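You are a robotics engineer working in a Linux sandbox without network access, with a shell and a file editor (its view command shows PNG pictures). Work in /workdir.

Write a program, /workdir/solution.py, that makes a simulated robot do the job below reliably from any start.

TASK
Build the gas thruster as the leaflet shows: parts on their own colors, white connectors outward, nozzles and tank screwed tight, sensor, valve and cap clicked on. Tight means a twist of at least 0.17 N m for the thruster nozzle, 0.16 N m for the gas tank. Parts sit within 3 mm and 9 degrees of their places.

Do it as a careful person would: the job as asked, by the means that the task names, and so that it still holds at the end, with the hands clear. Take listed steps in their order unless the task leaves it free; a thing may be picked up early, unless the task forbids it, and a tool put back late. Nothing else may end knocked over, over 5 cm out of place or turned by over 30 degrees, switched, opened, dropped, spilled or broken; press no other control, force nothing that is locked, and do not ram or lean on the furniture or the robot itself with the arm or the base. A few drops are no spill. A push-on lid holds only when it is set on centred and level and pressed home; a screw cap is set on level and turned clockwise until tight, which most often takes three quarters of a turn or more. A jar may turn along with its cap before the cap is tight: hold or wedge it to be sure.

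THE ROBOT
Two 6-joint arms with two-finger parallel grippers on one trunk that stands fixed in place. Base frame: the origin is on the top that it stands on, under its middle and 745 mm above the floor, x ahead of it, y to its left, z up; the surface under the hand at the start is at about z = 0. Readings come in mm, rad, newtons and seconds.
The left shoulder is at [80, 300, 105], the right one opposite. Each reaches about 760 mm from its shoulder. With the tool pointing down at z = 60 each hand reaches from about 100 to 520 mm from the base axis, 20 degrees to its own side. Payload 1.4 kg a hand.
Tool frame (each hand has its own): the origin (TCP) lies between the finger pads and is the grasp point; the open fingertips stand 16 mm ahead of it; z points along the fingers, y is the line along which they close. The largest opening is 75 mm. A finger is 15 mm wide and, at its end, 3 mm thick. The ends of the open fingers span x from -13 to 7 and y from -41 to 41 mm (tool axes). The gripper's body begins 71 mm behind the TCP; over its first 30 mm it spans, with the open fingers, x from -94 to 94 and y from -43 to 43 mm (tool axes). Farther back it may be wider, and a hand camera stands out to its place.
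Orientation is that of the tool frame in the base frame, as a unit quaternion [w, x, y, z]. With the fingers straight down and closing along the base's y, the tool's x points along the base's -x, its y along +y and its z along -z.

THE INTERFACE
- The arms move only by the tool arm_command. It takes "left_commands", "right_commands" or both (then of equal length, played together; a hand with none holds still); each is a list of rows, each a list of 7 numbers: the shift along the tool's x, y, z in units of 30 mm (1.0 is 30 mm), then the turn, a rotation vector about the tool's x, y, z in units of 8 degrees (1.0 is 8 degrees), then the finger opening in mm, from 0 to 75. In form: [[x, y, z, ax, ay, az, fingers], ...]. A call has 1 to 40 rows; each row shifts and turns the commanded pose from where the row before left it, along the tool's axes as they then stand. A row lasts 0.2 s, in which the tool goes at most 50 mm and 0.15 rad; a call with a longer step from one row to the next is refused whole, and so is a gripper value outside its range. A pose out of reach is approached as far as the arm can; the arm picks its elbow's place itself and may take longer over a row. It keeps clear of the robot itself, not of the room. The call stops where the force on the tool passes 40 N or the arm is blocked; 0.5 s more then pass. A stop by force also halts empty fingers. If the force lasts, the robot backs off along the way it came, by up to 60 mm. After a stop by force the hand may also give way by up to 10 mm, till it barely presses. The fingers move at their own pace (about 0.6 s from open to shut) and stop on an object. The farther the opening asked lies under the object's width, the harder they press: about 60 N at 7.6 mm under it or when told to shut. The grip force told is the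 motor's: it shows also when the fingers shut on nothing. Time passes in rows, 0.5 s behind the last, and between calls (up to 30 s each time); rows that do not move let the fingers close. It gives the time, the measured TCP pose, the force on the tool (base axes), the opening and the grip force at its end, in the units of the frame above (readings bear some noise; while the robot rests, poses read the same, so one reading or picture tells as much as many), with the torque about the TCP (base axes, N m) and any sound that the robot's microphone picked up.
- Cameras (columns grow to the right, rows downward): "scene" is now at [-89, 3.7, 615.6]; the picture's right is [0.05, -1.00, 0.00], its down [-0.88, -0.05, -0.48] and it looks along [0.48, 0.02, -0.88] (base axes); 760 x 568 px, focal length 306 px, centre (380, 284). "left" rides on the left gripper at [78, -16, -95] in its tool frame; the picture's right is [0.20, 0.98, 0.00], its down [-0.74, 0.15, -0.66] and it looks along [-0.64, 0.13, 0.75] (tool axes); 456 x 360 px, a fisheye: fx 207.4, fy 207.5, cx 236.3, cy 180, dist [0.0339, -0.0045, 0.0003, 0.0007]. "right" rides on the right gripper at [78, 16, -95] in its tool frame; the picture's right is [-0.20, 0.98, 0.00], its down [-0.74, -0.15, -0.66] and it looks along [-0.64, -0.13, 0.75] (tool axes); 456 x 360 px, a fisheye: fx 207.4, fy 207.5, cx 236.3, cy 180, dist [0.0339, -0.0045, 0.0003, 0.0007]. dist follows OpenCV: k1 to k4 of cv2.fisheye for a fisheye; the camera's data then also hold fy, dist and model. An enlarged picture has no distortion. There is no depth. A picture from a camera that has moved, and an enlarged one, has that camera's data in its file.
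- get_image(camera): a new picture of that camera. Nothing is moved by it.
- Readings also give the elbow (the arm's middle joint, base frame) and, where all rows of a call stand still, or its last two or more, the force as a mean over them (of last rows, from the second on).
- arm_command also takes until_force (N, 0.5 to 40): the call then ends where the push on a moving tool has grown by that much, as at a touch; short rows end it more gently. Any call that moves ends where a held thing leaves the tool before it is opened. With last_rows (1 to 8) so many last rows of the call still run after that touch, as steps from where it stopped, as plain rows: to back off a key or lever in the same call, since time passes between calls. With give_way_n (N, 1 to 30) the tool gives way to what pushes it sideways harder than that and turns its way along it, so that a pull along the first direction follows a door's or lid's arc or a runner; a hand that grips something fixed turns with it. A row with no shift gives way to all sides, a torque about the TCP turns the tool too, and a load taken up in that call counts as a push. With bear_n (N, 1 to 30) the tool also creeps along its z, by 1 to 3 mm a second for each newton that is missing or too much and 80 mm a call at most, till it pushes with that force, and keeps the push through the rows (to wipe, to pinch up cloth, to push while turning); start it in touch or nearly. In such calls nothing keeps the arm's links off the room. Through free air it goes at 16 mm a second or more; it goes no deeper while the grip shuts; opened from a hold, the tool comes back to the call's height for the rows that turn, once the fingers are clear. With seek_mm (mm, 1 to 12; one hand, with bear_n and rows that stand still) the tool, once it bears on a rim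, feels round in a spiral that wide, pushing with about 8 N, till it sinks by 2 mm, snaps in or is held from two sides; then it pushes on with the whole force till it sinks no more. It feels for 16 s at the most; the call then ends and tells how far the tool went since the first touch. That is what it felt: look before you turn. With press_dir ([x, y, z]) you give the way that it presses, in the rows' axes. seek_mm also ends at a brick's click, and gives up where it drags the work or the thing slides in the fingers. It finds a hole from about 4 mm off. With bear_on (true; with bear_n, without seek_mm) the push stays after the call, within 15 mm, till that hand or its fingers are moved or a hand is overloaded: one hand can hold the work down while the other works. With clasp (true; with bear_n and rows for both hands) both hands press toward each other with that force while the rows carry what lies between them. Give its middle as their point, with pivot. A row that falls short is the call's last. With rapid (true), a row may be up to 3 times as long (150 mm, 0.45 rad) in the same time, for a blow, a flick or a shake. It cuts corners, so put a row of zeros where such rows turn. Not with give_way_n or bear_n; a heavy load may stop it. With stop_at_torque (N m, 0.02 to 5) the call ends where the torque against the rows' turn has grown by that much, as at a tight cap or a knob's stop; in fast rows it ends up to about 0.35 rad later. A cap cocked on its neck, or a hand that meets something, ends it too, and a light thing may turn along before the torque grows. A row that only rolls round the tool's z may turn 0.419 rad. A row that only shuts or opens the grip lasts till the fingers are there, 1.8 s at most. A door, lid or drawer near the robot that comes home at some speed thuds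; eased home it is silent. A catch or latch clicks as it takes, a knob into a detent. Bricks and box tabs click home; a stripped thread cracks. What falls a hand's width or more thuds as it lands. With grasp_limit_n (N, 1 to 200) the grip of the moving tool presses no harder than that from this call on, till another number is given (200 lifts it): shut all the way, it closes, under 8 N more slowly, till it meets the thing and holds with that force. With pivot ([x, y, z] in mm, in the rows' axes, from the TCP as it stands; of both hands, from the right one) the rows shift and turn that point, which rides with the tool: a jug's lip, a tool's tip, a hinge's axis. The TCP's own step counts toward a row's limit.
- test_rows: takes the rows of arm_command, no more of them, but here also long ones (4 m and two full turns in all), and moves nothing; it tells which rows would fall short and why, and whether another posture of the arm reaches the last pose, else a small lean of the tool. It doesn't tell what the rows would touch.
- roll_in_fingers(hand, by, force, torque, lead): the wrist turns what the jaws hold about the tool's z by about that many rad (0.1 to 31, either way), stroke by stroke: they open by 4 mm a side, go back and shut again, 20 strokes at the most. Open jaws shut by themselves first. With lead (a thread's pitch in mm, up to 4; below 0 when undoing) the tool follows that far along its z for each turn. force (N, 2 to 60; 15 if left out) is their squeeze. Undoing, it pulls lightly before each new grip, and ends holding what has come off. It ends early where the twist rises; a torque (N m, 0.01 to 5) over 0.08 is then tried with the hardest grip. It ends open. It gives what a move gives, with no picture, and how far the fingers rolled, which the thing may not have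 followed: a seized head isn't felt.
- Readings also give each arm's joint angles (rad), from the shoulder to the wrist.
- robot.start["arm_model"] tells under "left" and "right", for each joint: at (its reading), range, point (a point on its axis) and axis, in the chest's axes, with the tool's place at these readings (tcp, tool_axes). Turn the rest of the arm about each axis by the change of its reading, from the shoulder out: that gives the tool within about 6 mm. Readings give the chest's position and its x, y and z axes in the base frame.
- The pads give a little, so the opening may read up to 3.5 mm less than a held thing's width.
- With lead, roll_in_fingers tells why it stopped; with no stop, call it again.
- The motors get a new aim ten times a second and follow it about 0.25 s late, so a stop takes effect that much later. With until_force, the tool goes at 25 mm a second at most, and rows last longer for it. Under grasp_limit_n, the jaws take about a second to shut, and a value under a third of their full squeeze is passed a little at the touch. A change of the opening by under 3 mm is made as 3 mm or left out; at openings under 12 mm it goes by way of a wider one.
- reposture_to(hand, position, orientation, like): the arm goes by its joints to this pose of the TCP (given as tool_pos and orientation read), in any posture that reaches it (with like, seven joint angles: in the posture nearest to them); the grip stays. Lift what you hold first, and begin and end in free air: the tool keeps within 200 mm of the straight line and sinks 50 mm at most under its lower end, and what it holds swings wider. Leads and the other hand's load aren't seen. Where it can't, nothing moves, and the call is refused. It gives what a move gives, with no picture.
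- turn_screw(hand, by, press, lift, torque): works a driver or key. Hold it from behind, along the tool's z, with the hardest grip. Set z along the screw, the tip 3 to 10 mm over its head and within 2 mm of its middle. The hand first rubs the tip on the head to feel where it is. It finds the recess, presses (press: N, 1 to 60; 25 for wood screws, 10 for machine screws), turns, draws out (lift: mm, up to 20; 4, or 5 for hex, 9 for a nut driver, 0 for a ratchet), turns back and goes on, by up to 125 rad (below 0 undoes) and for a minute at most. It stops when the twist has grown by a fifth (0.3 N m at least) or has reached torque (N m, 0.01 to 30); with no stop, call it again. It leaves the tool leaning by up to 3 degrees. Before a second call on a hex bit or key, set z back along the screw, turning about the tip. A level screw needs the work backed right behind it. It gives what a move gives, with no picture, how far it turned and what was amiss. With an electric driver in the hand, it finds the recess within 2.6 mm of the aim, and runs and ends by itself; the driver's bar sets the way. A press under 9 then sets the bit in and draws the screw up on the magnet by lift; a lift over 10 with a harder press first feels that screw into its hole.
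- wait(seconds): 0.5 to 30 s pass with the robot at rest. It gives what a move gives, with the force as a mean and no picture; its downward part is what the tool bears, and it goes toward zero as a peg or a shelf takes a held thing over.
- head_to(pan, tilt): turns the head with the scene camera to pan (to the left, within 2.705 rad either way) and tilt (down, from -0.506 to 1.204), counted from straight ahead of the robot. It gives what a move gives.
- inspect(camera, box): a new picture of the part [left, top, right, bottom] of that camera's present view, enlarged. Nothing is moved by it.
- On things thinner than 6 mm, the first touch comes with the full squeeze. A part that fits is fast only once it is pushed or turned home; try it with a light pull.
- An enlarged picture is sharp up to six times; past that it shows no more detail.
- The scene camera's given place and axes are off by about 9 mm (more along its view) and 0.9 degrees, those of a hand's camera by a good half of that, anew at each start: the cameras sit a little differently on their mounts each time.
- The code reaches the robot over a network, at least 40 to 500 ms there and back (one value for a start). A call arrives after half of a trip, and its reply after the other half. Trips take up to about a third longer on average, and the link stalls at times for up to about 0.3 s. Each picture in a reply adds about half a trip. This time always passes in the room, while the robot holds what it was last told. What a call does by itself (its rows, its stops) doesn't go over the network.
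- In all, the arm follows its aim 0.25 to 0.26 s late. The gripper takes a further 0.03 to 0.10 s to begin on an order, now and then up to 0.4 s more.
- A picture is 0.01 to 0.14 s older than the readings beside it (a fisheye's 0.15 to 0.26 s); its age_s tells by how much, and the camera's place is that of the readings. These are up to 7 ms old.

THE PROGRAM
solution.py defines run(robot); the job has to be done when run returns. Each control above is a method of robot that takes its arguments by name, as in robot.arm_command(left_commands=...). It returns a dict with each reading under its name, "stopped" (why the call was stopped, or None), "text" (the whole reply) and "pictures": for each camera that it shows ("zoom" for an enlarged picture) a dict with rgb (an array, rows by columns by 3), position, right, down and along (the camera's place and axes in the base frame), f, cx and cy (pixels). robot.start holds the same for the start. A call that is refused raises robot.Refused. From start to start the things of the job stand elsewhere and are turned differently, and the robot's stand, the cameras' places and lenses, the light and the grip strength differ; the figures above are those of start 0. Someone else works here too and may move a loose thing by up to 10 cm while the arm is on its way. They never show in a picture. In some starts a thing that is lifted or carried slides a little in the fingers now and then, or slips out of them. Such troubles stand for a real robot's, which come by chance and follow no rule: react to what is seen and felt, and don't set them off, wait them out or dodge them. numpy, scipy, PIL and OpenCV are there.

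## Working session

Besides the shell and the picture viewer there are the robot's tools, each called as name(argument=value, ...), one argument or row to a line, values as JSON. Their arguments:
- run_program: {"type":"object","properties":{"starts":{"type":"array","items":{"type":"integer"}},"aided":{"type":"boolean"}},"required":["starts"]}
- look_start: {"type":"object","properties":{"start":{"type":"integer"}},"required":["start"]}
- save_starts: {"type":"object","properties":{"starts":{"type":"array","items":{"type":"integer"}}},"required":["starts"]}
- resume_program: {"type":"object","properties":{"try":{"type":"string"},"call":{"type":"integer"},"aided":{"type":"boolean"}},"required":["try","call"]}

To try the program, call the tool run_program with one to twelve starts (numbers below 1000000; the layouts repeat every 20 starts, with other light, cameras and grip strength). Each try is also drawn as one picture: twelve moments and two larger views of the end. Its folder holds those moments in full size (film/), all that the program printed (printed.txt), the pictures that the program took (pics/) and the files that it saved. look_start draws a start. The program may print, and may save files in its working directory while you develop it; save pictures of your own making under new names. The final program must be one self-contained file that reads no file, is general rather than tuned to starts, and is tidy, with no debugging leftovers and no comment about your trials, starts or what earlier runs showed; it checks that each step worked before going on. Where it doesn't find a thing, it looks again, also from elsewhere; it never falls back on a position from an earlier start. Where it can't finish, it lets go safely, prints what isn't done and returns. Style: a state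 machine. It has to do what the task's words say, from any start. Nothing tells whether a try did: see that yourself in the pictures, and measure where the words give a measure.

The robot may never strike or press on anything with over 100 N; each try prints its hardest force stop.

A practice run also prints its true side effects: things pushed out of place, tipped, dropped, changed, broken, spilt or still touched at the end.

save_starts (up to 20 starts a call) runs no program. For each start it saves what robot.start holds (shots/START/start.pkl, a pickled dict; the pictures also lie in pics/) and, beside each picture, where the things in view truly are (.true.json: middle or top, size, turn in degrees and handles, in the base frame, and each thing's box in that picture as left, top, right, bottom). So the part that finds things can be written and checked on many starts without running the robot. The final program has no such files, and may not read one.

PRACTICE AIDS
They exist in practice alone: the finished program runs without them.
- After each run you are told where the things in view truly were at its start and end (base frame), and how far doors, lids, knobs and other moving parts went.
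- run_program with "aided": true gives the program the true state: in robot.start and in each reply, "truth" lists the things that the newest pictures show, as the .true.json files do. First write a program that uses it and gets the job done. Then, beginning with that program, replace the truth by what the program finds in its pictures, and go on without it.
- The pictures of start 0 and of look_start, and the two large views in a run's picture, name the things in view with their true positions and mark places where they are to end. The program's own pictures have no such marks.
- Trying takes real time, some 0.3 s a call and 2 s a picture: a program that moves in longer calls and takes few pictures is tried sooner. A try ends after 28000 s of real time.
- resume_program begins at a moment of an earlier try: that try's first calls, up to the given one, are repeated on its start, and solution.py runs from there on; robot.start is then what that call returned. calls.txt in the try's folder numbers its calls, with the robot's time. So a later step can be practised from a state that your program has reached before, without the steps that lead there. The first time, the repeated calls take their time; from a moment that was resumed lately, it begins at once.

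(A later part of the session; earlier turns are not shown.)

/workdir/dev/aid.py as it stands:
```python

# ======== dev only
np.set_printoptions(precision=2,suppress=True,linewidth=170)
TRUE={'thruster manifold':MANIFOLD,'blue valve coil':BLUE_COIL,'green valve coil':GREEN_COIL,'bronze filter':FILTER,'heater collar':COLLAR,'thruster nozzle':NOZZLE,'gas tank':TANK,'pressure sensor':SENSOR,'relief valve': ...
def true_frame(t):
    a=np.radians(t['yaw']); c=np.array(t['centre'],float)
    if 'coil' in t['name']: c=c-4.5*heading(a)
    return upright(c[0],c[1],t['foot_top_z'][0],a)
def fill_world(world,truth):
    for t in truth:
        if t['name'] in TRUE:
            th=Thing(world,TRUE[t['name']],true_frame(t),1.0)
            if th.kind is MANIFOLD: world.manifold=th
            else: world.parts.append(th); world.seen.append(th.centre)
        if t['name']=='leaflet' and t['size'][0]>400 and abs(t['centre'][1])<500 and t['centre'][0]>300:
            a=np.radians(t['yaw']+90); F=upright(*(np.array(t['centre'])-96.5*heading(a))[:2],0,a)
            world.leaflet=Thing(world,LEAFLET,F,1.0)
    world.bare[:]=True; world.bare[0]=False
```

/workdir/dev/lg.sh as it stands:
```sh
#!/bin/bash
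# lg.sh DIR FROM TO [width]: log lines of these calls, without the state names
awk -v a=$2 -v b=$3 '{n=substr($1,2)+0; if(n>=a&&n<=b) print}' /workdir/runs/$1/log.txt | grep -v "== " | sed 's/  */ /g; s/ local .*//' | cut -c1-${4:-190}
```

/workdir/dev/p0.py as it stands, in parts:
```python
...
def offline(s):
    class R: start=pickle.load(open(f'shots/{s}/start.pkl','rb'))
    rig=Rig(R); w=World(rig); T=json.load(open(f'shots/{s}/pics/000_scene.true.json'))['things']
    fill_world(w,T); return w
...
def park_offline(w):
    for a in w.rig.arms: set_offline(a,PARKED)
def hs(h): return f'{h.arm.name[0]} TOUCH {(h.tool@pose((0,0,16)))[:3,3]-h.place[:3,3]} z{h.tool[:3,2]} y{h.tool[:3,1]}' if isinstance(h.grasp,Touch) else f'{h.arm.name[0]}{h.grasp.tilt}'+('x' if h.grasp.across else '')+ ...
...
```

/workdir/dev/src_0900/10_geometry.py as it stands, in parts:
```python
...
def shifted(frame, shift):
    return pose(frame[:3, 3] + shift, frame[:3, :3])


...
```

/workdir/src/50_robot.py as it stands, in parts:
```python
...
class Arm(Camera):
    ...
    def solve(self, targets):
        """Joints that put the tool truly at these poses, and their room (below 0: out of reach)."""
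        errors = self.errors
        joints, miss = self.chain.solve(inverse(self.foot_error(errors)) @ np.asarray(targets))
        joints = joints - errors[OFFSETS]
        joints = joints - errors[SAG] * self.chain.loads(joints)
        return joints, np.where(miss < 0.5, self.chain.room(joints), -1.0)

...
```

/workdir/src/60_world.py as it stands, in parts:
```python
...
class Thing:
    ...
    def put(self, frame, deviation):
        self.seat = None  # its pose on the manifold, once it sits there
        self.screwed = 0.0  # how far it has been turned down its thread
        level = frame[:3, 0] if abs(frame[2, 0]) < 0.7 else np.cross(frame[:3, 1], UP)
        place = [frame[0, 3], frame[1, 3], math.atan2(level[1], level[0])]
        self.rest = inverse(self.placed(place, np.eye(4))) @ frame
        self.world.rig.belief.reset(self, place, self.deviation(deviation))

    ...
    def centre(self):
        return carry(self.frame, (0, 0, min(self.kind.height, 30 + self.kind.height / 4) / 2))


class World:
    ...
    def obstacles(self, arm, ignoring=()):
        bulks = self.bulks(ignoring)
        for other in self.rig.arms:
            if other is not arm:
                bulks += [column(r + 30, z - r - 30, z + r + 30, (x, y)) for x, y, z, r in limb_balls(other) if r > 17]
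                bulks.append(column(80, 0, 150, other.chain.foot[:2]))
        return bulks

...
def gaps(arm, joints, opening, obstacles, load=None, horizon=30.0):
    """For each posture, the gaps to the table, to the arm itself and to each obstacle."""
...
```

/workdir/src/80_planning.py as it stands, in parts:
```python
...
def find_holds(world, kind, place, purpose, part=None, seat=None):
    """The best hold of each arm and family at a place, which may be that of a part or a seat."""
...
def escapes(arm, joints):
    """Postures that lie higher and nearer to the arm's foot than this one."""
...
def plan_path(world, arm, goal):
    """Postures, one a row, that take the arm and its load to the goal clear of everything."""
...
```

run_program(
  starts=[100,101,102,104,105,106,110,112,113,115,116,117],
)

```text
start 100: the program ran to its end; ended at 1790 s after 895 calls; force stops 1, the hardest at 40 N; side effects: none; picture: runs/033_start100/film.png
truly, at the start (base frame, mm): thruster manifold middle [353.0, 74.0, 24.0], turned -91.0 degrees; blue valve coil middle [364.0, 248.0, 12.0], turned 1.0 degrees; blue valve coil middle [210.0, 10.0, 12.0], turned 163.0 degrees; green valve coil middle [465.0, 48.0, 12.0], turned 161.0 degrees; green valve coil middle [270.0, -259.0, 12.0], turned 58.0 degrees; bronze filter middle [425.0, 430.0, 18.0], turned -13.0 degrees; heater collar middle [441.0, -151.0, 14.0], turned -121.0 degrees; thruster nozzle middle [317.0, 300.0, 17.0], turned -169.0 degrees; thruster nozzle middle [245.0, 369.0, 17.0], turned 15.0 degrees; thruster nozzle middle [160.0, -58.0, 17.0], turned -139.0 degrees; thruster nozzle middle [424.0, -313.0, 17.0], turned -108.0 degrees; gas tank middle [155.0, -185.0,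 49.0], turned 10.0 degrees; pressure sensor middle [482.0, 146.0, 17.0], turned 150.0 degrees; relief valve middle [380.0, 190.0, 14.0], turned -137.0 degrees; fill port cap middle [304.0, -82.0, 10.0], turned -146.0 degrees; leaflet middle [620.0, 101.0, 133.0], turned -89.0 degrees
truly, at the end (base frame, mm): thruster manifold middle [355.0, 79.0, 24.0], turned -95.0 degrees; blue valve coil middle [405.0, 141.0, 26.0], turned 84.0 degrees; blue valve coil middle [318.0, 148.0, 26.0], turned 82.0 degrees; green valve coil middle [394.0, 9.0, 26.0], turned -93.0 degrees; green valve coil middle [306.0, 16.0, 26.0], turned -96.0 degrees; bronze filter middle [355.0, 78.0, 32.0], turned 28.0 degrees; heater collar middle [356.0, 78.0, 50.0], turned -111.0 degrees; thruster nozzle middle [317.0, 144.0, 55.0], turned -115.0 degrees; thruster nozzle middle [405.0, 137.0, 55.0], turned 53.0 degrees; thruster nozzle middle [306.0, 21.0, 55.0], turned -148.0 degrees; thruster nozzle middle [394.0, 13.0, 55.0], turned -28.0 degrees; gas tank middle [355.0, 79.0, 63.0], turned 110.0 degrees; pressure sensor middle [307.0, 102.0, 31.0], turned 174.0 degrees; relief valve middle [405.0, 74.0, 28.0], turned 159.0 degrees; fill port cap middle [304.0, 64.0, 24.0], turned -90.0 degrees; yellow plug middle [293.0, -638.0, 7.0], turned -90.0 degrees
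The thruster is built.

start 101: the program ran to its end; ended at 1705 s after 830 calls; force stops 0; side effects: none; picture: runs/033_start101/film.png
truly, at the start (base frame, mm): thruster manifold middle [408.0, -250.0, 24.0], turned 53.0 degrees; blue valve coil middle [226.0, -301.0, 12.0], turned 32.0 degrees; blue valve coil middle [165.0, -114.0, 12.0], turned -48.0 degrees; green valve coil middle [365.0, -418.0, 12.0], turned 110.0 degrees; green valve coil middle [415.0, -397.0, 12.0], turned -87.0 degrees; bronze filter middle [173.0, -161.0, 18.0], turned -131.0 degrees; heater collar middle [253.0, -496.0, 14.0], turned -111.0 degrees; thruster nozzle middle [455.0, -31.0, 17.0], turned 33.0 degrees; thruster nozzle middle [314.0, 18.0, 17.0], turned -171.0 degrees; thruster nozzle middle [215.0, -402.0, 17.0], turned 90.0 degrees; thruster nozzle middle [270.0, -185.0, 17.0], turned 149.0 degrees; gas tank middle [395.0, -633.0, 49.0], turned -7.0 degrees; pressure sensor middle [267.0, 188.0, 17.0], turned 135.0 degrees; relief valve middle [254.0, -118.0, 14.0], turned 168.0 degrees; fill port cap middle [290.0, -427.0, 10.0], turned -132.0 degrees; scorched rotor middle [245.0, 430.0, 8.0], turned -90.0 degrees
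truly, at the end (base frame, mm): thruster manifold middle [406.0, -252.0, 24.0], turned 53.0 degrees; blue valve coil middle [401.0, -331.0, 26.0], turned -127.0 degrees; blue valve coil middle [331.0, -279.0, 26.0], turned -128.0 degrees; green valve coil middle [481.0, -226.0, 26.0], turned 52.0 degrees; green valve coil middle [411.0, -172.0, 26.0], turned 52.0 degrees; heater collar middle [406.0, -252.0, 50.0], turned -88.0 degrees; thruster nozzle middle [478.0, -229.0, 55.0], turned 55.0 degrees; thruster nozzle middle [403.0, -328.0, 55.0], turned 90.0 degrees; thruster nozzle middle [333.0, -275.0, 55.0], turned 156.0 degrees; thruster nozzle middle [408.0, -176.0, 55.0], turned -146.0 degrees; gas tank middle [406.0, -252.0, 63.0], turned 105.0 degrees; pressure sensor middle [434.0, -298.0, 31.0], turned 83.0 degrees; relief valve middle [366.0, -222.0, 28.0], turned 85.0 degrees; scorched rotor middle [245.0, 430.0, 8.0], turned -90.0 degrees
The thruster is built.

start 102: the program ran to its end; ended at 1758 s after 1017 calls; force stops 0; side effects: none; picture: runs/033_start102/film.png
truly, at the start (base frame, mm): thruster manifold middle [204.0, 79.0, 24.0], turned -66.0 degrees; blue valve coil middle [323.0, 559.0, 12.0], turned -114.0 degrees; blue valve coil middle [414.0, 204.0, 12.0], turned -179.0 degrees; green valve coil middle [233.0, 278.0, 12.0], turned 72.0 degrees; green valve coil middle [451.0, 275.0, 12.0], turned -115.0 degrees; bronze filter middle [188.0, 290.0, 18.0], turned 141.0 degrees; heater collar middle [258.0, -155.0, 14.0], turned -143.0 degrees; thruster nozzle middle [380.0, 585.0, 17.0], turned -153.0 degrees; thruster nozzle middle [412.0, 407.0, 17.0], turned 130.0 degrees; thruster nozzle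 middle [337.0, 113.0, 17.0], turned -19.0 degrees; thruster nozzle middle [352.0, 222.0, 17.0], turned -8.0 degrees; gas tank middle [499.0, -139.0, 49.0], turned -149.0 degrees; pressure sensor middle [339.0, 359.0, 17.0], turned 7.0 degrees; relief valve middle [405.0, 106.0, 14.0], turned 107.0 degrees; fill port cap middle [415.0, 49.0, 10.0], turned 128.0 degrees; leaflet middle [629.0, 170.0, 133.0], turned -90.0 degrees
truly, at the end (base frame, mm): thruster manifold middle [204.0, 82.0, 24.0], turned -71.0 degrees; blue valve coil middle [141.0, 131.0, 26.0], turned 108.0 degrees; blue valve coil middle [224.0, 159.0, 26.0], turned 108.0 degrees; green valve coil middle [184.0, 5.0, 26.0], turned -71.0 degrees; green valve coil middle [268.0, 34.0, 26.0], turned -70.0 degrees; heater collar middle [204.0, 82.0, 50.0], turned -140.0 degrees; thruster nozzle middle [142.0, 126.0, 55.0], turned -90.0 degrees; thruster nozzle middle [226.0, 155.0, 55.0], turned 162.0 degrees; thruster nozzle middle [266.0, 38.0, 55.0], turned 20.0 degrees; thruster nozzle middle [183.0, 9.0, 55.0], turned 7.0 degrees; gas tank middle [204.0, 82.0, 63.0], turned -41.0 degrees; pressure sensor middle [151.0, 84.0, 31.0], turned -82.0 degrees; relief valve middle [252.0, 98.0, 28.0], turned 65.0 degrees; fill port cap middle [163.0, 48.0, 24.0], turned -63.0 degrees; yellow plug middle [293.0, -538.0, 7.0], turned -90.0 degrees
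The thruster is built.

start 104: the program ran to its end; ended at 1575 s after 877 calls; force stops 0; side effects: none; picture: runs/033_start104/film.png
truly, at the start (base frame, mm): thruster manifold middle [280.0, -336.0, 24.0], turned -38.0 degrees; blue valve coil middle [318.0, -94.0, 12.0], turned 91.0 degrees; blue valve coil middle [380.0, -265.0, 12.0], turned -75.0 degrees; green valve coil middle [521.0, -269.0, 12.0], turned 41.0 degrees; green valve coil middle [393.0, -466.0, 12.0], turned -5.0 degrees; bronze filter middle [193.0, -177.0, 18.0], turned 54.0 degrees; heater collar middle [671.0, -334.0, 14.0], turned -166.0 degrees; thruster nozzle middle [384.0, -85.0, 17.0], turned 10.0 degrees; thruster nozzle middle [175.0, -114.0, 17.0], turned -61.0 degrees; thruster nozzle middle [389.0, 17.0, 17.0], turned 148.0 degrees; thruster nozzle middle [689.0, -487.0, 17.0], turned -172.0 degrees; gas tank middle [420.0, -166.0, 49.0], turned 74.0 degrees; pressure sensor middle [112.0, -131.0, 17.0], turned -10.0 degrees; relief valve middle [291.0, -178.0, 14.0], turned 19.0 degrees; fill port cap middle [466.0, -118.0, 10.0], turned -162.0 degrees; leaflet middle [610.0, -10.0, 133.0], turned -44.0 degrees
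truly, at the end (base frame, mm): thruster manifold middle [275.0, -336.0, 24.0], turned -40.0 degrees; blue valve coil middle [253.0, -259.0, 26.0], turned 140.0 degrees; blue valve coil middle [196.0, -327.0, 26.0], turned 140.0 degrees; green valve coil middle [354.0, -345.0, 26.0], turned -41.0 degrees; green valve coil middle [297.0, -413.0, 26.0], turned -41.0 degrees; heater collar middle [275.0, -336.0, 50.0], turned -131.0 degrees; thruster nozzle middle [294.0, -409.0, 55.0], turned -33.0 degrees; thruster nozzle middle [255.0, -262.0, 55.0], turned -11.0 degrees; thruster nozzle middle [351.0, -342.0, 55.0], turned 48.0 degrees; thruster nozzle middle [199.0, -330.0, 55.0], turned 41.0 degrees; gas tank middle [275.0, -336.0, 63.0], turned 19.0 degrees; pressure sensor middle [228.0, -362.0, 31.0], turned -111.0 degrees; relief valve middle [307.0, -298.0, 28.0], turned -5.0 degrees; fill port cap middle [257.0, -386.0, 24.0], turned -37.0 degrees; leaflet middle [-153.0, 526.0, 133.0], turned -45.0 degrees
The thruster is built.

start 105: the program ran to its end; ended at 515 s after 218 calls; force stops 0; side effects: none; picture: runs/033_start105/film.png
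truly, at the start (base frame, mm): thruster manifold middle [216.0, -169.0, 24.0], turned 126.0 degrees; blue valve coil middle [-28.0, 98.0, 12.0], turned -34.0 degrees; blue valve coil middle [386.0, -52.0, 12.0], turned 81.0 degrees; green valve coil middle [560.0, -320.0, 12.0], turned 164.0 degrees; green valve coil middle [447.0, -396.0, 12.0], turned -33.0 degrees; bronze filter middle [267.0, -16.0, 18.0], turned -165.0 degrees; heater collar middle [649.0, -272.0, 14.0], turned -98.0 degrees; thruster nozzle middle [491.0, -111.0, 17.0], turned 25.0 degrees; thruster nozzle middle [339.0, -106.0, 17.0], turned 125.0 degrees; thruster nozzle middle [323.0, -29.0, 17.0], turned 117.0 degrees; thruster nozzle middle [405.0, -242.0, 17.0], turned -123.0 degrees; gas tank middle [346.0, -383.0, 49.0], turned -41.0 degrees; pressure sensor middle [502.0, -214.0, 17.0], turned 38.0 degrees; relief valve middle [310.0, 114.0, 14.0], turned 169.0 degrees; fill port cap middle [428.0, -321.0, 10.0], turned -48.0 degrees; leaflet middle [549.0, 61.0, 133.0], turned -45.0 degrees
truly, at the end (base frame, mm): thruster manifold middle [216.0, -169.0, 24.0], turned 126.0 degrees; blue valve coil middle [-28.0, 98.0, 12.0], turned -34.0 degrees; blue valve coil middle [219.0, -249.0, 26.0], turned -54.0 degrees; green valve coil middle [213.0, -90.0, 26.0], turned 126.0 degrees; green valve coil middle [141.0, -141.0, 26.0], turned 126.0 degrees; bronze filter middle [267.0, -16.0, 18.0], turned -165.0 degrees; heater collar middle [649.0, -272.0, 14.0], turned -98.0 degrees; thruster nozzle middle [491.0, -111.0, 17.0], turned 25.0 degrees; thruster nozzle middle [339.0, -106.0, 17.0], turned 125.0 degrees; thruster nozzle middle [323.0, -29.0, 17.0], turned 117.0 degrees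; thruster nozzle middle [405.0, -242.0, 17.0], turned -123.0 degrees; gas tank middle [346.0, -383.0, 49.0], turned -41.0 degrees; pressure sensor middle [502.0, -214.0, 17.0], turned 38.0 degrees; relief valve middle [310.0, 114.0, 14.0], turned 169.0 degrees; fill port cap middle [428.0, -321.0, 10.0], turned -48.0 degrees; leaflet middle [549.0, 61.0, 133.0], turned -45.0 degrees
Trouble: the left arm finds no clear way.
Trouble: the left arm finds no clear way.
Trouble: the left arm finds no clear way.
Trouble: the left arm finds no clear way.
Trouble: the left arm finds no clear way.
Trouble: the left arm finds no clear way.
Trouble: the left arm finds no clear way.
Trouble: the left arm finds no clear way.
Trouble: the left arm finds no clear way.
Trouble: the left arm finds no clear way.
Trouble: the left arm finds no clear way.
Trouble: the left arm finds no clear way.
Trouble: the left arm finds no clear way.
Trouble: the left arm finds no clear way.
Trouble: the left arm finds no clear way.
Trouble: the left arm finds no clear way.
Not done: blue coil, nozzle, nozzle, nozzle, nozzle, cap, valve, sensor, filter, tank, collar

start 106: the program ran to its end; ended at 1711 s after 1125 calls; force stops 0; side effects: none; picture: runs/033_start106/film.png
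truly, at the start (base frame, mm): thruster manifold middle [178.0, 125.0, 24.0], turned 47.0 degrees; blue valve coil middle [435.0, 76.0, 12.0], turned -103.0 degrees; blue valve coil middle [310.0, 300.0, 12.0], turned 155.0 degrees; green valve coil middle [164.0, -241.0, 12.0], turned -111.0 degrees; green valve coil middle [346.0, -332.0, 12.0], turned 118.0 degrees; bronze filter middle [328.0, 383.0, 18.0], turned -131.0 degrees; heater collar middle [124.0, -163.0, 14.0], turned -160.0 degrees; thruster nozzle middle [377.0, 266.0, 17.0], turned 172.0 degrees; thruster nozzle middle [313.0, 546.0, 17.0], turned 173.0 degrees; thruster nozzle middle [342.0, 42.0, 17.0], turned -85.0 degrees; thruster nozzle middle [362.0, 121.0, 17.0], turned 131.0 degrees; gas tank middle [464.0, -213.0, 49.0], turned 180.0 degrees; pressure sensor middle [446.0, 278.0, 17.0], turned -142.0 degrees; fill port cap middle [334.0, -225.0, 10.0], turned -105.0 degrees; leaflet middle [579.0, 103.0, 133.0], turned -89.0 degrees; yellow plug middle [243.0, -588.0, 7.0], turned -90.0 degrees
truly, at the end (base frame, mm): thruster manifold middle [177.0, 127.0, 24.0], turned 44.0 degrees; blue valve coil middle [99.0, 113.0, 26.0], turned -134.0 degrees; blue valve coil middle [160.0, 50.0, 26.0], turned -137.0 degrees; green valve coil middle [194.0, 205.0, 26.0], turned 44.0 degrees; green valve coil middle [255.0, 142.0, 26.0], turned 44.0 degrees; bronze filter middle [177.0, 127.0, 32.0], turned 167.0 degrees; heater collar middle [178.0, 127.0, 50.0], turned -11.0 degrees; thruster nozzle middle [253.0, 139.0, 55.0], turned -160.0 degrees; thruster nozzle middle [191.0, 202.0, 55.0], turned 157.0 degrees; thruster nozzle middle [102.0, 116.0, 55.0], turned -89.0 degrees;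 thruster nozzle middle [163.0, 52.0, 55.0], turned -173.0 degrees; gas tank middle [177.0, 127.0, 63.0], turned -75.0 degrees; pressure sensor middle [198.0, 78.0, 31.0], turned 6.0 degrees; relief valve middle [143.0, 163.0, 28.0], turned -71.0 degrees; fill port cap middle [226.0, 104.0, 24.0], turned 133.0 degrees; yellow plug middle [243.0, -588.0, 7.0], turned -90.0 degrees
The thruster is built.

start 110: the program ran to its end; ended at 1977 s after 1205 calls; force stops 0; side effects: none; picture: runs/033_start110/film.png
truly, at the start (base frame, mm): thruster manifold middle [228.0, 195.0, 24.0], turned 169.0 degrees; blue valve coil middle [626.0, 140.0, 12.0], turned 111.0 degrees; blue valve coil middle [404.0, 260.0, 12.0], turned 46.0 degrees; green valve coil middle [350.0, 312.0, 12.0], turned 37.0 degrees; green valve coil middle [92.0, -77.0, 12.0], turned -4.0 degrees; bronze filter middle [455.0, 375.0, 18.0], turned -139.0 degrees; heater collar middle [8.0, -120.0, 14.0], turned -68.0 degrees; thruster nozzle middle [513.0, 250.0, 17.0], turned 102.0 degrees; thruster nozzle middle [447.0, 297.0, 17.0], turned -53.0 degrees; thruster nozzle middle [213.0, -92.0, 17.0], turned -132.0 degrees; thruster nozzle middle [246.0, -3.0, 17.0], turned 42.0 degrees; gas tank middle [117.0, 23.0, 49.0], turned 25.0 degrees; pressure sensor middle [463.0, 132.0, 17.0], turned 65.0 degrees; relief valve middle [625.0, 228.0, 14.0], turned -73.0 degrees; fill port cap middle [391.0, 139.0, 10.0], turned -26.0 degrees; leaflet middle [458.0, -75.0, 133.0], turned -134.0 degrees
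truly, at the end (base frame, mm): thruster manifold middle [231.0, 197.0, 24.0], turned 167.0 degrees; blue valve coil middle [286.0, 139.0, 26.0], turned -14.0 degrees; blue valve coil middle [305.0, 224.0, 26.0], turned -14.0 degrees; green valve coil middle [177.0, 255.0, 26.0], turned 166.0 degrees; green valve coil middle [157.0, 169.0, 26.0], turned 166.0 degrees; bronze filter middle [231.0, 197.0, 32.0], turned -154.0 degrees; heater collar middle [231.0, 197.0, 50.0], turned 129.0 degrees; thruster nozzle middle [181.0, 254.0, 55.0], turned -108.0 degrees; thruster nozzle middle [282.0, 140.0, 55.0], turned 79.0 degrees; thruster nozzle middle [161.0, 168.0, 55.0], turned 18.0 degrees; thruster nozzle middle [302.0, 226.0, 55.0], turned -152.0 degrees; gas tank middle [231.0, 197.0, 63.0], turned 18.0 degrees; pressure sensor middle [261.0, 241.0, 31.0], turned -69.0 degrees; relief valve middle [220.0, 148.0, 28.0], turned -162.0 degrees; fill port cap middle [224.0, 250.0, 24.0], turned 35.0 degrees; leaflet middle [458.0, -75.0, 133.0], turned -134.0 degrees
Trouble: the blue coil is not where it was.
Trouble: the blue coil had to be drawn over the table.
The thruster is built.

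start 112: the program ran to its end; ended at 1835 s after 1047 calls; force stops 0; side effects: none; picture: runs/033_start112/film.png
truly, at the start (base frame, mm): thruster manifold middle [330.0, 107.0, 24.0], turned -179.0 degrees; blue valve coil middle [568.0, 372.0, 12.0], turned 143.0 degrees; blue valve coil middle [312.0, 236.0, 12.0], turned 37.0 degrees; green valve coil middle [155.0, -105.0, 12.0], turned 48.0 degrees; green valve coil middle [335.0, -343.0, 12.0], turned 5.0 degrees; bronze filter middle [296.0, 392.0, 18.0], turned 154.0 degrees; heater collar middle [151.0, 42.0, 14.0], turned 75.0 degrees; thruster nozzle middle [322.0, 322.0, 17.0], turned -10.0 degrees; thruster nozzle middle [400.0, 323.0, 17.0], turned 35.0 degrees; thruster nozzle middle [236.0, -162.0, 17.0], turned -103.0 degrees; thruster nozzle middle [360.0, -240.0, 17.0], turned -88.0 degrees; gas tank middle [278.0, -233.0, 49.0], turned -133.0 degrees; pressure sensor middle [371.0, 412.0, 17.0], turned -85.0 degrees; relief valve middle [204.0, 233.0, 14.0], turned -54.0 degrees; fill port cap middle [408.0, 6.0, 10.0], turned 25.0 degrees; leaflet middle [547.0, 98.0, 133.0], turned -86.0 degrees
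truly, at the end (base frame, mm): thruster manifold middle [328.0, 105.0, 24.0], turned 178.0 degrees; blue valve coil middle [393.0, 60.0, 26.0], turned 2.0 degrees; blue valve coil middle [396.0, 147.0, 26.0], turned -2.0 degrees; green valve coil middle [260.0, 63.0, 26.0], turned 178.0 degrees; green valve coil middle [262.0, 151.0, 26.0], turned 178.0 degrees; bronze filter middle [327.0, 105.0, 32.0], turned 47.0 degrees; heater collar middle [328.0, 105.0, 50.0], turned 89.0 degrees; thruster nozzle middle [267.0, 151.0, 55.0], turned 31.0 degrees; thruster nozzle middle [264.0, 63.0, 55.0], turned -59.0 degrees; thruster nozzle middle [391.0, 147.0, 55.0], turned 27.0 degrees; thruster nozzle middle [388.0, 59.0, 55.0], turned 14.0 degrees; gas tank middle [328.0, 105.0, 63.0], turned -46.0 degrees; pressure sensor middle [348.0, 155.0, 31.0], turned 138.0 degrees; relief valve middle [326.0, 55.0, 28.0], turned -131.0 degrees; fill port cap middle [310.0, 156.0, 24.0], turned 176.0 degrees; yellow plug middle [243.0, -588.0, 7.0], turned -90.0 degrees
Trouble: the cap is not where it was.
The thruster is built.

start 113: the program ran to its end; ended at 1931 s after 1154 calls; force stops 0; side effects: none; picture: runs/033_start113/film.png
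truly, at the start (base frame, mm): thruster manifold middle [481.0, -216.0, 24.0], turned 24.0 degrees; blue valve coil middle [264.0, -57.0, 12.0], turned 77.0 degrees; blue valve coil middle [318.0, -116.0, 12.0], turned -44.0 degrees; green valve coil middle [544.0, -405.0, 12.0], turned 172.0 degrees; green valve coil middle [753.0, -423.0, 12.0], turned 71.0 degrees; bronze filter middle [294.0, 89.0, 18.0], turned 129.0 degrees; heater collar middle [789.0, -226.0, 14.0], turned 66.0 degrees; thruster nozzle middle [395.0, -394.0, 17.0], turned -3.0 degrees; thruster nozzle middle [165.0, -16.0, 17.0], turned -149.0 degrees; thruster nozzle middle [342.0, -282.0, 17.0], turned 19.0 degrees; thruster nozzle middle [446.0, -483.0, 17.0], turned -115.0 degrees; gas tank middle [614.0, -548.0, 49.0], turned -116.0 degrees; pressure sensor middle [297.0, -318.0, 17.0], turned -58.0 degrees; relief valve middle [422.0, -68.0, 14.0], turned -101.0 degrees; fill port cap middle [385.0, -98.0, 10.0], turned 170.0 degrees; leaflet middle [563.0, 26.0, 133.0], turned -43.0 degrees
truly, at the end (base frame, mm): thruster manifold middle [477.0, -219.0, 24.0], turned 18.0 degrees; blue valve coil middle [427.0, -282.0, 26.0], turned -162.0 degrees; blue valve coil middle [400.0, -199.0, 26.0], turned -163.0 degrees; green valve coil middle [526.0, -157.0, 26.0], turned 18.0 degrees; green valve coil middle [553.0, -240.0, 26.0], turned 19.0 degrees; bronze filter middle [476.0, -220.0, 32.0], turned 72.0 degrees; heater collar middle [477.0, -220.0, 50.0], turned 29.0 degrees; thruster nozzle middle [522.0, -158.0, 55.0], turned 62.0 degrees; thruster nozzle middle [404.0, -197.0, 55.0], turned -132.0 degrees; thruster nozzle middle [431.0, -280.0, 55.0], turned 113.0 degrees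; thruster nozzle middle [549.0, -242.0, 55.0], turned -56.0 degrees; gas tank middle [477.0, -219.0, 63.0], turned -23.0 degrees; pressure sensor middle [474.0, -273.0, 31.0], turned -25.0 degrees; relief valve middle [461.0, -172.0, 28.0], turned -143.0 degrees; fill port cap middle [510.0, -261.0, 24.0], turned 9.0 degrees
Trouble: the green coil had to be drawn over the table.
Trouble: the collar had to be drawn over the table.
Trouble: the green coil sticks 19 mm over its seat.
Trouble: the collar had to be drawn over the table.
Trouble: the collar had to be drawn over the table.
Trouble: the collar had to be drawn over the table.
Trouble: the collar had to be drawn over the table.
Trouble: the collar sticks 5 mm over its seat.
The thruster is built.

start 115: the program ran to its end; ended at 1415 s after 769 calls; force stops 0; side effects: none; picture: runs/033_start115/film.png
truly, at the start (base frame, mm): thruster manifold middle [297.0, -315.0, 24.0], turned 4.0 degrees; blue valve coil middle [382.0, -53.0, 12.0], turned 37.0 degrees; blue valve coil middle [393.0, -199.0, 12.0], turned 130.0 degrees; green valve coil middle [644.0, -468.0, 12.0], turned -80.0 degrees; green valve coil middle [481.0, -117.0, 12.0], turned 1.0 degrees; bronze filter middle [277.0, -135.0, 18.0], turned 120.0 degrees; heater collar middle [615.0, -351.0, 14.0], turned 139.0 degrees; thruster nozzle middle [287.0, 109.0, 17.0], turned 166.0 degrees; thruster nozzle middle [234.0, -120.0, 17.0], turned -52.0 degrees; thruster nozzle middle [423.0, -147.0, 17.0], turned -127.0 degrees; thruster nozzle middle [425.0, -452.0, 17.0], turned -29.0 degrees; gas tank middle [466.0, -246.0, 49.0], turned 154.0 degrees; pressure sensor middle [313.0, -59.0, 17.0], turned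 21.0 degrees; relief valve middle [205.0, -149.0, 14.0], turned 155.0 degrees; fill port cap middle [605.0, -426.0, 10.0], turned -166.0 degrees; leaflet middle [578.0, 32.0, 133.0], turned -45.0 degrees
truly, at the end (base frame, mm): thruster manifold middle [296.0, -315.0, 24.0], turned 2.0 degrees; blue valve coil middle [232.0, -362.0, 26.0], turned -178.0 degrees; blue valve coil middle [228.0, -274.0, 26.0], turned -176.0 degrees; green valve coil middle [361.0, -268.0, 26.0], turned 2.0 degrees; green valve coil middle [364.0, -357.0, 26.0], turned 2.0 degrees; heater collar middle [296.0, -315.0, 50.0], turned 66.0 degrees; thruster nozzle middle [360.0, -357.0, 55.0], turned -78.0 degrees; thruster nozzle middle [232.0, -274.0, 55.0], turned -67.0 degrees; thruster nozzle middle [356.0, -269.0, 55.0], turned -127.0 degrees; thruster nozzle middle [236.0, -362.0, 55.0], turned 130.0 degrees; gas tank middle [296.0, -315.0, 63.0], turned -3.0 degrees; pressure sensor middle [279.0, -366.0, 31.0], turned -8.0 degrees; relief valve middle [294.0, -265.0, 28.0], turned 172.0 degrees; fill port cap middle [317.0, -365.0, 24.0], turned -150.0 degrees
Trouble: the blue coil is not where it was.
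The thruster is built.

start 116: the program ran to its end; ended at 1501 s after 888 calls; force stops 0; side effects: none; picture: runs/033_start116/film.png
truly, at the start (base frame, mm): thruster manifold middle [384.0, -116.0, 24.0], turned -123.0 degrees; blue valve coil middle [324.0, 51.0, 12.0], turned 19.0 degrees; blue valve coil middle [142.0, 104.0, 12.0], turned 94.0 degrees; green valve coil middle [602.0, -237.0, 12.0], turned 74.0 degrees; green valve coil middle [634.0, -283.0, 12.0], turned 42.0 degrees; bronze filter middle [181.0, -142.0, 18.0], turned 83.0 degrees; heater collar middle [486.0, -511.0, 14.0], turned 60.0 degrees; thruster nozzle middle [300.0, -259.0, 17.0], turned 128.0 degrees; thruster nozzle middle [244.0, -221.0, 17.0], turned 35.0 degrees; thruster nozzle middle [466.0, -347.0, 17.0], turned 118.0 degrees; thruster nozzle middle [366.0, -354.0, 17.0], turned 86.0 degrees; gas tank middle [519.0, -307.0, 49.0], turned 149.0 degrees; pressure sensor middle [126.0, -158.0, 17.0], turned 37.0 degrees; relief valve middle [342.0, 102.0, 14.0], turned -100.0 degrees; leaflet middle [607.0, -1.0, 133.0], turned -45.0 degrees
truly, at the end (base frame, mm): thruster manifold middle [380.0, -118.0, 24.0], turned -122.0 degrees; blue valve coil middle [379.0, -38.0, 26.0], turned 56.0 degrees; blue valve coil middle [452.0, -86.0, 26.0], turned 56.0 degrees; green valve coil middle [382.0, -198.0, 26.0], turned -124.0 degrees; green valve coil middle [308.0, -151.0, 26.0], turned -124.0 degrees; heater collar middle [380.0, -118.0, 50.0], turned -92.0 degrees; thruster nozzle middle [310.0, -147.0, 55.0], turned -129.0 degrees; thruster nozzle middle [384.0, -194.0, 55.0], turned 78.0 degrees; thruster nozzle middle [450.0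, -90.0, 55.0], turned -35.0 degrees; thruster nozzle middle [376.0, -43.0, 55.0], turned -126.0 degrees; gas tank middle [380.0, -118.0, 63.0], turned -122.0 degrees; pressure sensor middle [348.0, -76.0, 31.0], turned -39.0 degrees; relief valve middle [422.0, -145.0, 28.0], turned 79.0 degrees; fill port cap middle [328.0, -108.0, 24.0], turned -80.0 degrees
Trouble: the green coil is not where it was.
The thruster is built.

start 117: the program ran to its end; ended at 1967 s after 1263 calls; force stops 0; side effects: none; picture: runs/033_start117/film.png
truly, at the start (base frame, mm): thruster manifold middle [435.0, -131.0, 24.0], turned -99.0 degrees; blue valve coil middle [264.0, -198.0, 12.0], turned -6.0 degrees; blue valve coil middle [387.0, -284.0, 12.0], turned 43.0 degrees; green valve coil middle [605.0, -221.0, 12.0], turned -154.0 degrees; green valve coil middle [562.0, -519.0, 12.0], turned 5.0 degrees; bronze filter middle [268.0, 16.0, 18.0], turned -102.0 degrees; heater collar middle [473.0, -415.0, 14.0], turned -60.0 degrees; thruster nozzle middle [385.0, 134.0, 17.0], turned -65.0 degrees; thruster nozzle middle [165.0, -138.0, 17.0], turned -154.0 degrees; thruster nozzle middle [556.0, -277.0, 17.0], turned 171.0 degrees; thruster nozzle middle [712.0, -307.0, 17.0], turned -96.0 degrees; gas tank middle [296.0, -361.0, 49.0], turned -12.0 degrees; pressure sensor middle [319.0, -217.0, 17.0], turned -79.0 degrees; relief valve middle [224.0, -103.0, 14.0], turned -141.0 degrees; fill port cap middle [611.0, -301.0, 10.0], turned -130.0 degrees; leaflet middle [607.0, -1.0, 133.0], turned -45.0 degrees
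truly, at the end (base frame, mm): thruster manifold middle [423.0, -115.0, 24.0], turned -108.0 degrees; blue valve coil middle [402.0, -39.0, 26.0], turned 74.0 degrees; blue valve coil middle [485.0, -65.0, 26.0], turned 72.0 degrees; green valve coil middle [361.0, -165.0, 26.0], turned -107.0 degrees; green valve coil middle [445.0, -192.0, 26.0], turned -107.0 degrees; bronze filter middle [423.0, -115.0, 32.0], turned 121.0 degrees; heater collar middle [423.0, -116.0, 50.0], turned -48.0 degrees; thruster nozzle middle [400.0, -43.0, 55.0], turned -57.0 degrees; thruster nozzle middle [362.0, -161.0, 55.0], turned -156.0 degrees; thruster nozzle middle [446.0, -188.0, 55.0], turned -133.0 degrees; thruster nozzle middle [484.0, -70.0, 55.0], turned -93.0 degrees; gas tank middle [423.0, -115.0, 63.0], turned 75.0 degrees; pressure sensor middle [381.0, -82.0, 31.0], turned -97.0 degrees; relief valve middle [470.0, -131.0, 28.0], turned -105.0 degrees; fill port cap middle [369.0, -118.0, 24.0], turned -57.0 degrees
Trouble: the blue coil is not where it was.
Trouble: the blue coil does not come down to the table.
Trouble: the blue coil does not come down to the table.
Trouble: the blue coil has left the fingers.
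Trouble: the blue coil has left the fingers.
The thruster is built.
```

```bash
cd /workdir; ls runs/033_start100 | grep -v "^o_"; grep -h "   \* " runs/033_*/log.txt | sed 's/^\[[^]]*\]//' | cut -c1-200 | sed 's/  */ /g' | sort | uniq -c; grep -n "   \* arm_command {} stopped" runs/033_start100/log.txt | cut -c1-100; grep -B3 -A3 -m1 TROUBLE runs/033_start105/log.txt | cut -c1-200; grep "plan_leg" runs/033_start105/log.txt | tail -16 | cut -c1-170 | head -8
```

```text
calls.txt
film
film.png
log.txt
pics
printed.txt
solution.py
     32  * arm_command {} None {'heard': 'snap'}
      1  * arm_command {} stopped in row 12 (right hand): the held thing left the tool; the commanded pose is now the measured one {}
      1  * arm_command {} stopped in row 3 (left hand): the force on the tool passed its limit at 40 N (the readings are from after the stop); the commanded pose is now the mea {'heard': 'snap'}
      1  * arm_command {} stopped in row 6 (right hand): the held thing left the tool; the commanded pose is now the measured one {}
349:[632 1301s]     * arm_command {} stopped in row 3 (left hand): the force on the tool passed its 
[184 275s] == CHOOSE
[184 275s] plan_leg 4.9s blue coil l tilt-45 lev20 spin180 slant at[-34.  98.] c6.7 -> l tilt-45 lev20 spin180 at[220.  90.] c3.1 STOP
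[184 275s] == FETCH
[184 275s] TROUBLE the left arm finds no clear way
[184 275s] == RECOVER
[186 283s] == TAKE_STOCK
[186 283s] == CHOOSE
[184 275s] plan_leg 4.9s blue coil l tilt-45 lev20 spin180 slant at[-34.  98.] c6.7 -> l tilt-45 lev20 spin180 at[220.  90.] c3.1 STOP
[186 283s] plan_leg 5.1s blue coil l tilt-45 lev14 spin180 tips at[-34.  98.] c6.2 -> l tilt-45 lev14 spin180 tips at[220.  90.] c4.6 STOP
[188 290s] plan_leg 5.3s blue coil l tilt-45 lev20 spin180 slant at[-34.  98.] c12.7 -> l tilt-45 lev20 spin180 at[220.  90.] c3.1 STOP
[190 298s] plan_leg 4.8s blue coil l tilt-45 lev14 spin180 tips at[-34.  98.] c12.2 -> l tilt-45 lev14 spin180 tips at[220.  90.] c4.6 STOP
[192 306s] plan_leg 5.2s blue coil l tilt-45 lev20 spin180 slant at[-34.  98.] c18.7 -> l tilt-45 lev20 spin180 at[220.  90.] c3.1 STOP
[194 313s] plan_leg 5.5s blue coil l tilt-45 lev14 spin180 tips at[-34.  98.] c18.2 -> l tilt-45 lev14 spin180 tips at[220.  90.] c4.6 STOP
[196 322s] plan_leg 5.4s blue coil l tilt-45 lev20 spin180 slant at[-34.  98.] c24.7 -> l tilt-45 lev20 spin180 at[220.  90.] c3.1 STOP
[198 330s] plan_leg 15.8s blue coil l tilt-45 lev14 spin180 tips at[-34.  98.] c24.2 -> l tilt-45 lev14 spin180 tips at[220.  90.] c4.6 STOP
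```

```bash
cd /workdir && dev/lg.sh 033_start100 618 640 170; cat dev/d2.py | head -30; grep -h "plan_leg" runs/02[0-7]_start{5,25,45,65}/log.txt 2>/dev/null | grep "at\[ *-[23]" | cut -c1-150
```

```text
[618 1268s] check_load valve s0.91 n44 gap 16.6 change [-1.31 -0.74 0.79 0.18 0.38 -0. ]
[620 1274s] check_load valve s0.80 n38 gap 16.6 change [-0.08 -0. 0.12 -0.02 0.05 0. ]
[621 1274s] check l manifold s0.82 n886 moved [-0.27 -0.41 -0.07]
[627 1284s] sink to -5 () {'first': 8} calls 1 foot [ 1.04 -0.24 9.03] lead [-1.94 -0.76 -4.92] F [ 5.8 -2.6 1.3] Tz 0.03
[628 1290s] wiggle 7.0 foot [0.8 0.19 8.6 ] lead [-0.82 -0.15 -2.57]
[629 1296s] wiggle 8.0 foot [0.88 0.74 8.42] lead [-0.82 -0.68 -2.8 ]
[630 1298s] ease moved [ 0.9 0.56 -5.06 0.39 0.03 -0.01] lead [ -1.71 6.11 -26.5 ] F [ 1.5 -1. 9.7] Tz -0.02
[631 1299s] ease moved [ 0.08 -0.23 -1.78 0.11 0.05 0.05] lead [ -1.79 9.7 -41.94] F [ 0.6 0. 15. ] Tz -0.01
[632 1301s] * arm_command {} stopped in row 3 (left hand): the force on the tool passed its limit at 40 N (the readings are from after the stop); the commanded pose is no
[632 1301s] ease moved [-0.32 -0.16 -2.18 -0.25 0.38 0.25] lead [0. 0. 0.] F [ 0.6 -0.9 0.6] Tz 0.02
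[632 1301s] click calls 3
[636 1306s] check l manifold s0.82 n971 moved [ 0.4 0.47 -0. ]
[637 1306s] check_seat s0.84 n57 [ 0.09 -0.14 -0.38 0.13 0.52 0. ]
[638 1312s] plan_leg 0.8s sensor l tilt0 lev18 spin240 at[482. 149.] c1.1 -> l tilt0 lev18 spin0 at[305. 100.] c2.2 SEAT
exec(open('/workdir/dev/p0.py').read().split("if __name__")[0])
w=offline(5); park_offline(w); steps=leaflet_steps(); arm=w.rig.arms[1]
def near(xy): return min(w.parts,key=lambda p:np.linalg.norm(p.centre[:2]-xy))
def seat_near(xy): return min(steps[0],key=lambda s:np.linalg.norm((w.manifold.frame@s.home)[:2,3]-xy))
near((447,-396)).seat=seat_near((141,-141)).home; near((386,-52)).seat=seat_near((219,-249)).home
part=near((560,-320)); seat=seat_near((213,-96))
g=Grasp(GREEN_COIL,20,PADS,18,180)
set_offline(arm,arm.solve([shifted(part.frame@g.frame,50*UP)])[0][0]); arm.load,arm.grip=part,inverse(g.frame); arm.opening=0
arm.rig.readings={**arm.rig.readings,'right_finger_gap':23.4}
goal=arm.solve([shifted(seated_tool(arm,w.manifold.frame,seat),42*UP)])[0][0]
path=plan_path(w,arm,goal); print(arm.joints,goal)
G=gaps(arm,path,23.4,w.obstacles(arm),load_balls(arm))
for q,g_ in zip(path,G): print((arm.forward(q)[0]@arm.grip)[:3,3].round(),q,g_[0].round(),g_[1].round(),g_[2:].min().round(),g_[2:].argmin())
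[190 325s] plan_leg 7.5s blue coil l tilt-45 lev20 spin180 at[-31. 101.] c5.0 -> l tilt-45 lev20 spin180 at[220. 120.] c3.1 STOP
[216 384s] plan_leg 6.8s blue coil l tilt-45 lev20 spin180 at[-35. 101.] c4.8 -> l tilt-45 lev20 spin180 at[190. 180.] c3.0 STOP
[233 426s] plan_leg 7.4s blue coil l tilt-36 lev14 spin180 slant at[-35. 101.] c6.8 -> l tilt-36 lev14 spin180 at[190. 180.] c2.0 STOP
```

```bash
cd /workdir && cat > /tmp/a.py <<'E'
exec(open('/workdir/dev/p0.py').read().split("if __name__")[0])
w=offline(5); park_offline(w); arm=w.rig.arms[0]
p=min(w.parts,key=lambda p:p.centre[0]); p.put(shifted(p.frame,(-3,2,0)),1); print(p.centre)
H=find_holds(w,p.kind,p.frame,'take',p)
obst=w.obstacles(arm)
for h in sorted(H.values(),key=lambda h:h.cost):
    arm=h.arm; arm.opening=h.opening; arm.rig.readings={**arm.rig.readings,arm.name+'_finger_gap':h.opening}
    goal=arm.solve([shifted(h.tool,h.way)])[0][0]; t=time.time()
    try: r=len(plan_path(w,arm,goal))
    except Trouble: r='NO'
    G=gaps(arm,goal[None],h.opening,obst)[0]
    print(hs(h),h.grasp.spin,h.grasp.slant,round(h.cost,1),goal,r,'%.1fs'%(time.time()-t),G[:4])
    if r=='NO':
        for e in escapes(arm,goal):
            G=gaps(arm,np.linspace(goal,e,10),h.opening,obst); print('    ',e,G.min(0)[:4],G[:,4:].min().round())
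E
python3 /tmp/a.py | head -40
```

```text
[-34.73 102.52  12.  ]
l-45 180 0 4.2 [ 2.74  0.28  2.19  1.16  2.22 -0.83] 40 0.5s [29.18 19.21 30.   30.  ]
l-45t 180 0 5.1 [ 2.75  0.3   2.17  1.18  2.21 -0.81] 40 0.5s [28.87 23.66 30.   30.  ]
l-45t 180 0 5.6 [ 2.74  0.28  2.18  1.17  2.21 -0.83] 40 0.5s [30.   20.44 30.   30.  ]
l-36s 180 -20 6.3 [ 2.77 -0.08  2.44  0.95  2.18 -1.25] NO 0.5s [30.  21.6 30.  30. ]
     [ 2.77 -0.08  2.44  0.95  2.18 -1.25] [30.  21.6 30.  30. ] 17.0
     [ 2.77 -0.15  2.37  1.1   2.18 -1.25] [30.  21.6 30.  30. ] 17.0
     [ 2.77 -0.2   2.26  1.25  2.18 -1.25] [30.  21.6 30.  30. ] 17.0
     [ 2.77 -0.23  2.12  1.42  2.18 -1.25] [30.  21.6 30.  30. ] 17.0
     [ 2.92 -0.27  2.44  1.18  2.22 -1.06] [30.   15.01 30.   30.  ] 17.0
     [ 2.67 -0.08  2.18  1.14  2.2  -1.38] [30.   13.11 30.   30.  ] 17.0
     [ 2.77 -0.1   1.6   1.05  1.57 -1.25] [30.  21.6 30.  30. ] 17.0
     [ 2.77 -0.35  1.6   1.05  1.57 -1.25] [30.  21.6 30.  30. ] 17.0
l-36s 180 -20 6.8 [ 2.75 -0.09  2.45  0.95  2.19 -1.28] NO 0.5s [30.   18.65 30.   30.  ]
     [ 2.75 -0.09  2.45  0.95  2.19 -1.28] [30.   18.65 30.   30.  ] 16.0
     [ 2.75 -0.15  2.37  1.09  2.19 -1.28] [30.   18.65 30.   30.  ] 16.0
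     [ 2.75 -0.2   2.26  1.25  2.19 -1.28] [30.   18.65 30.   30.  ] 16.0
     [ 2.75 -0.23  2.12  1.42  2.19 -1.28] [30.   18.65 30.   30.  ] 16.0
     [ 2.9  -0.28  2.45  1.18  2.22 -1.08] [30.   14.61 30.   30.  ] 16.0
     [ 2.65 -0.09  2.18  1.14  2.2  -1.4 ] [30.   10.25 30.   29.1 ] 16.0
     [ 2.75 -0.1   1.6   1.05  1.57 -1.28] [30.   18.65 30.   30.  ] 16.0
     [ 2.75 -0.35  1.6   1.05  1.57 -1.28] [30.   18.65 30.   30.  ] 16.0
l-36st 180 -20 7.7 [ 2.78 -0.08  2.44  0.96  2.18 -1.25] NO 0.5s [30.   22.42 30.   30.  ]
     [ 2.78 -0.08  2.44  0.96  2.18 -1.25] [30.   22.42 30.   30.  ] 18.0
     [ 2.78 -0.15  2.36  1.1   2.18 -1.25] [30.   22.42 30.   30.  ] 18.0
     [ 2.78 -0.2   2.25  1.26  2.18 -1.25] [30.   22.42 30.   30.  ] 18.0
     [ 2.78 -0.22  2.12  1.43  2.18 -1.25] [30.   22.42 30.   30.  ] 18.0
     [ 2.92 -0.27  2.44  1.19  2.22 -1.06] [30.   15.11 30.   30.  ] 18.0
     [ 2.67 -0.08  2.17  1.15  2.2  -1.38] [30.  14.3 30.  30. ] 18.0
     [ 2.78 -0.1   1.6   1.05  1.57 -1.25] [30.   22.42 30.   30.  ] 18.0
     [ 2.78 -0.35  1.6   1.05  1.57 -1.25] [30.   22.42 30.   30.  ] 18.0
l-36st 180 -20 8.2 [ 2.76 -0.09  2.44  0.96  2.19 -1.27] NO 0.5s [30.   19.47 30.   30.  ]
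     [ 2.76 -0.09  2.44  0.96  2.19 -1.27] [30.   19.47 30.   30.  ] 17.0
     [ 2.76 -0.16  2.36  1.1   2.19 -1.27] [30.   19.47 30.   30.  ] 17.0
     [ 2.76 -0.2   2.26  1.25  2.19 -1.27] [30.   19.47 30.   30.  ] 17.0
     [ 2.76 -0.23  2.12  1.42  2.19 -1.27] [30.   19.47 30.   30.  ] 17.0
     [ 2.91 -0.28  2.44  1.18  2.22 -1.08] [30.  14.7 30.  30. ] 17.0
     [ 2.65 -0.09  2.18  1.14  2.2  -1.4 ] [30.   11.44 30.   29.66] 17.0
     [ 2.76 -0.1   1.6   1.05  1.57 -1.27] [30.   19.47 30.   30.  ] 17.0
     [ 2.76 -0.35  1.6   1.05  1.57 -1.27] [30.   19.47 30.   30.  ] 17.0
```

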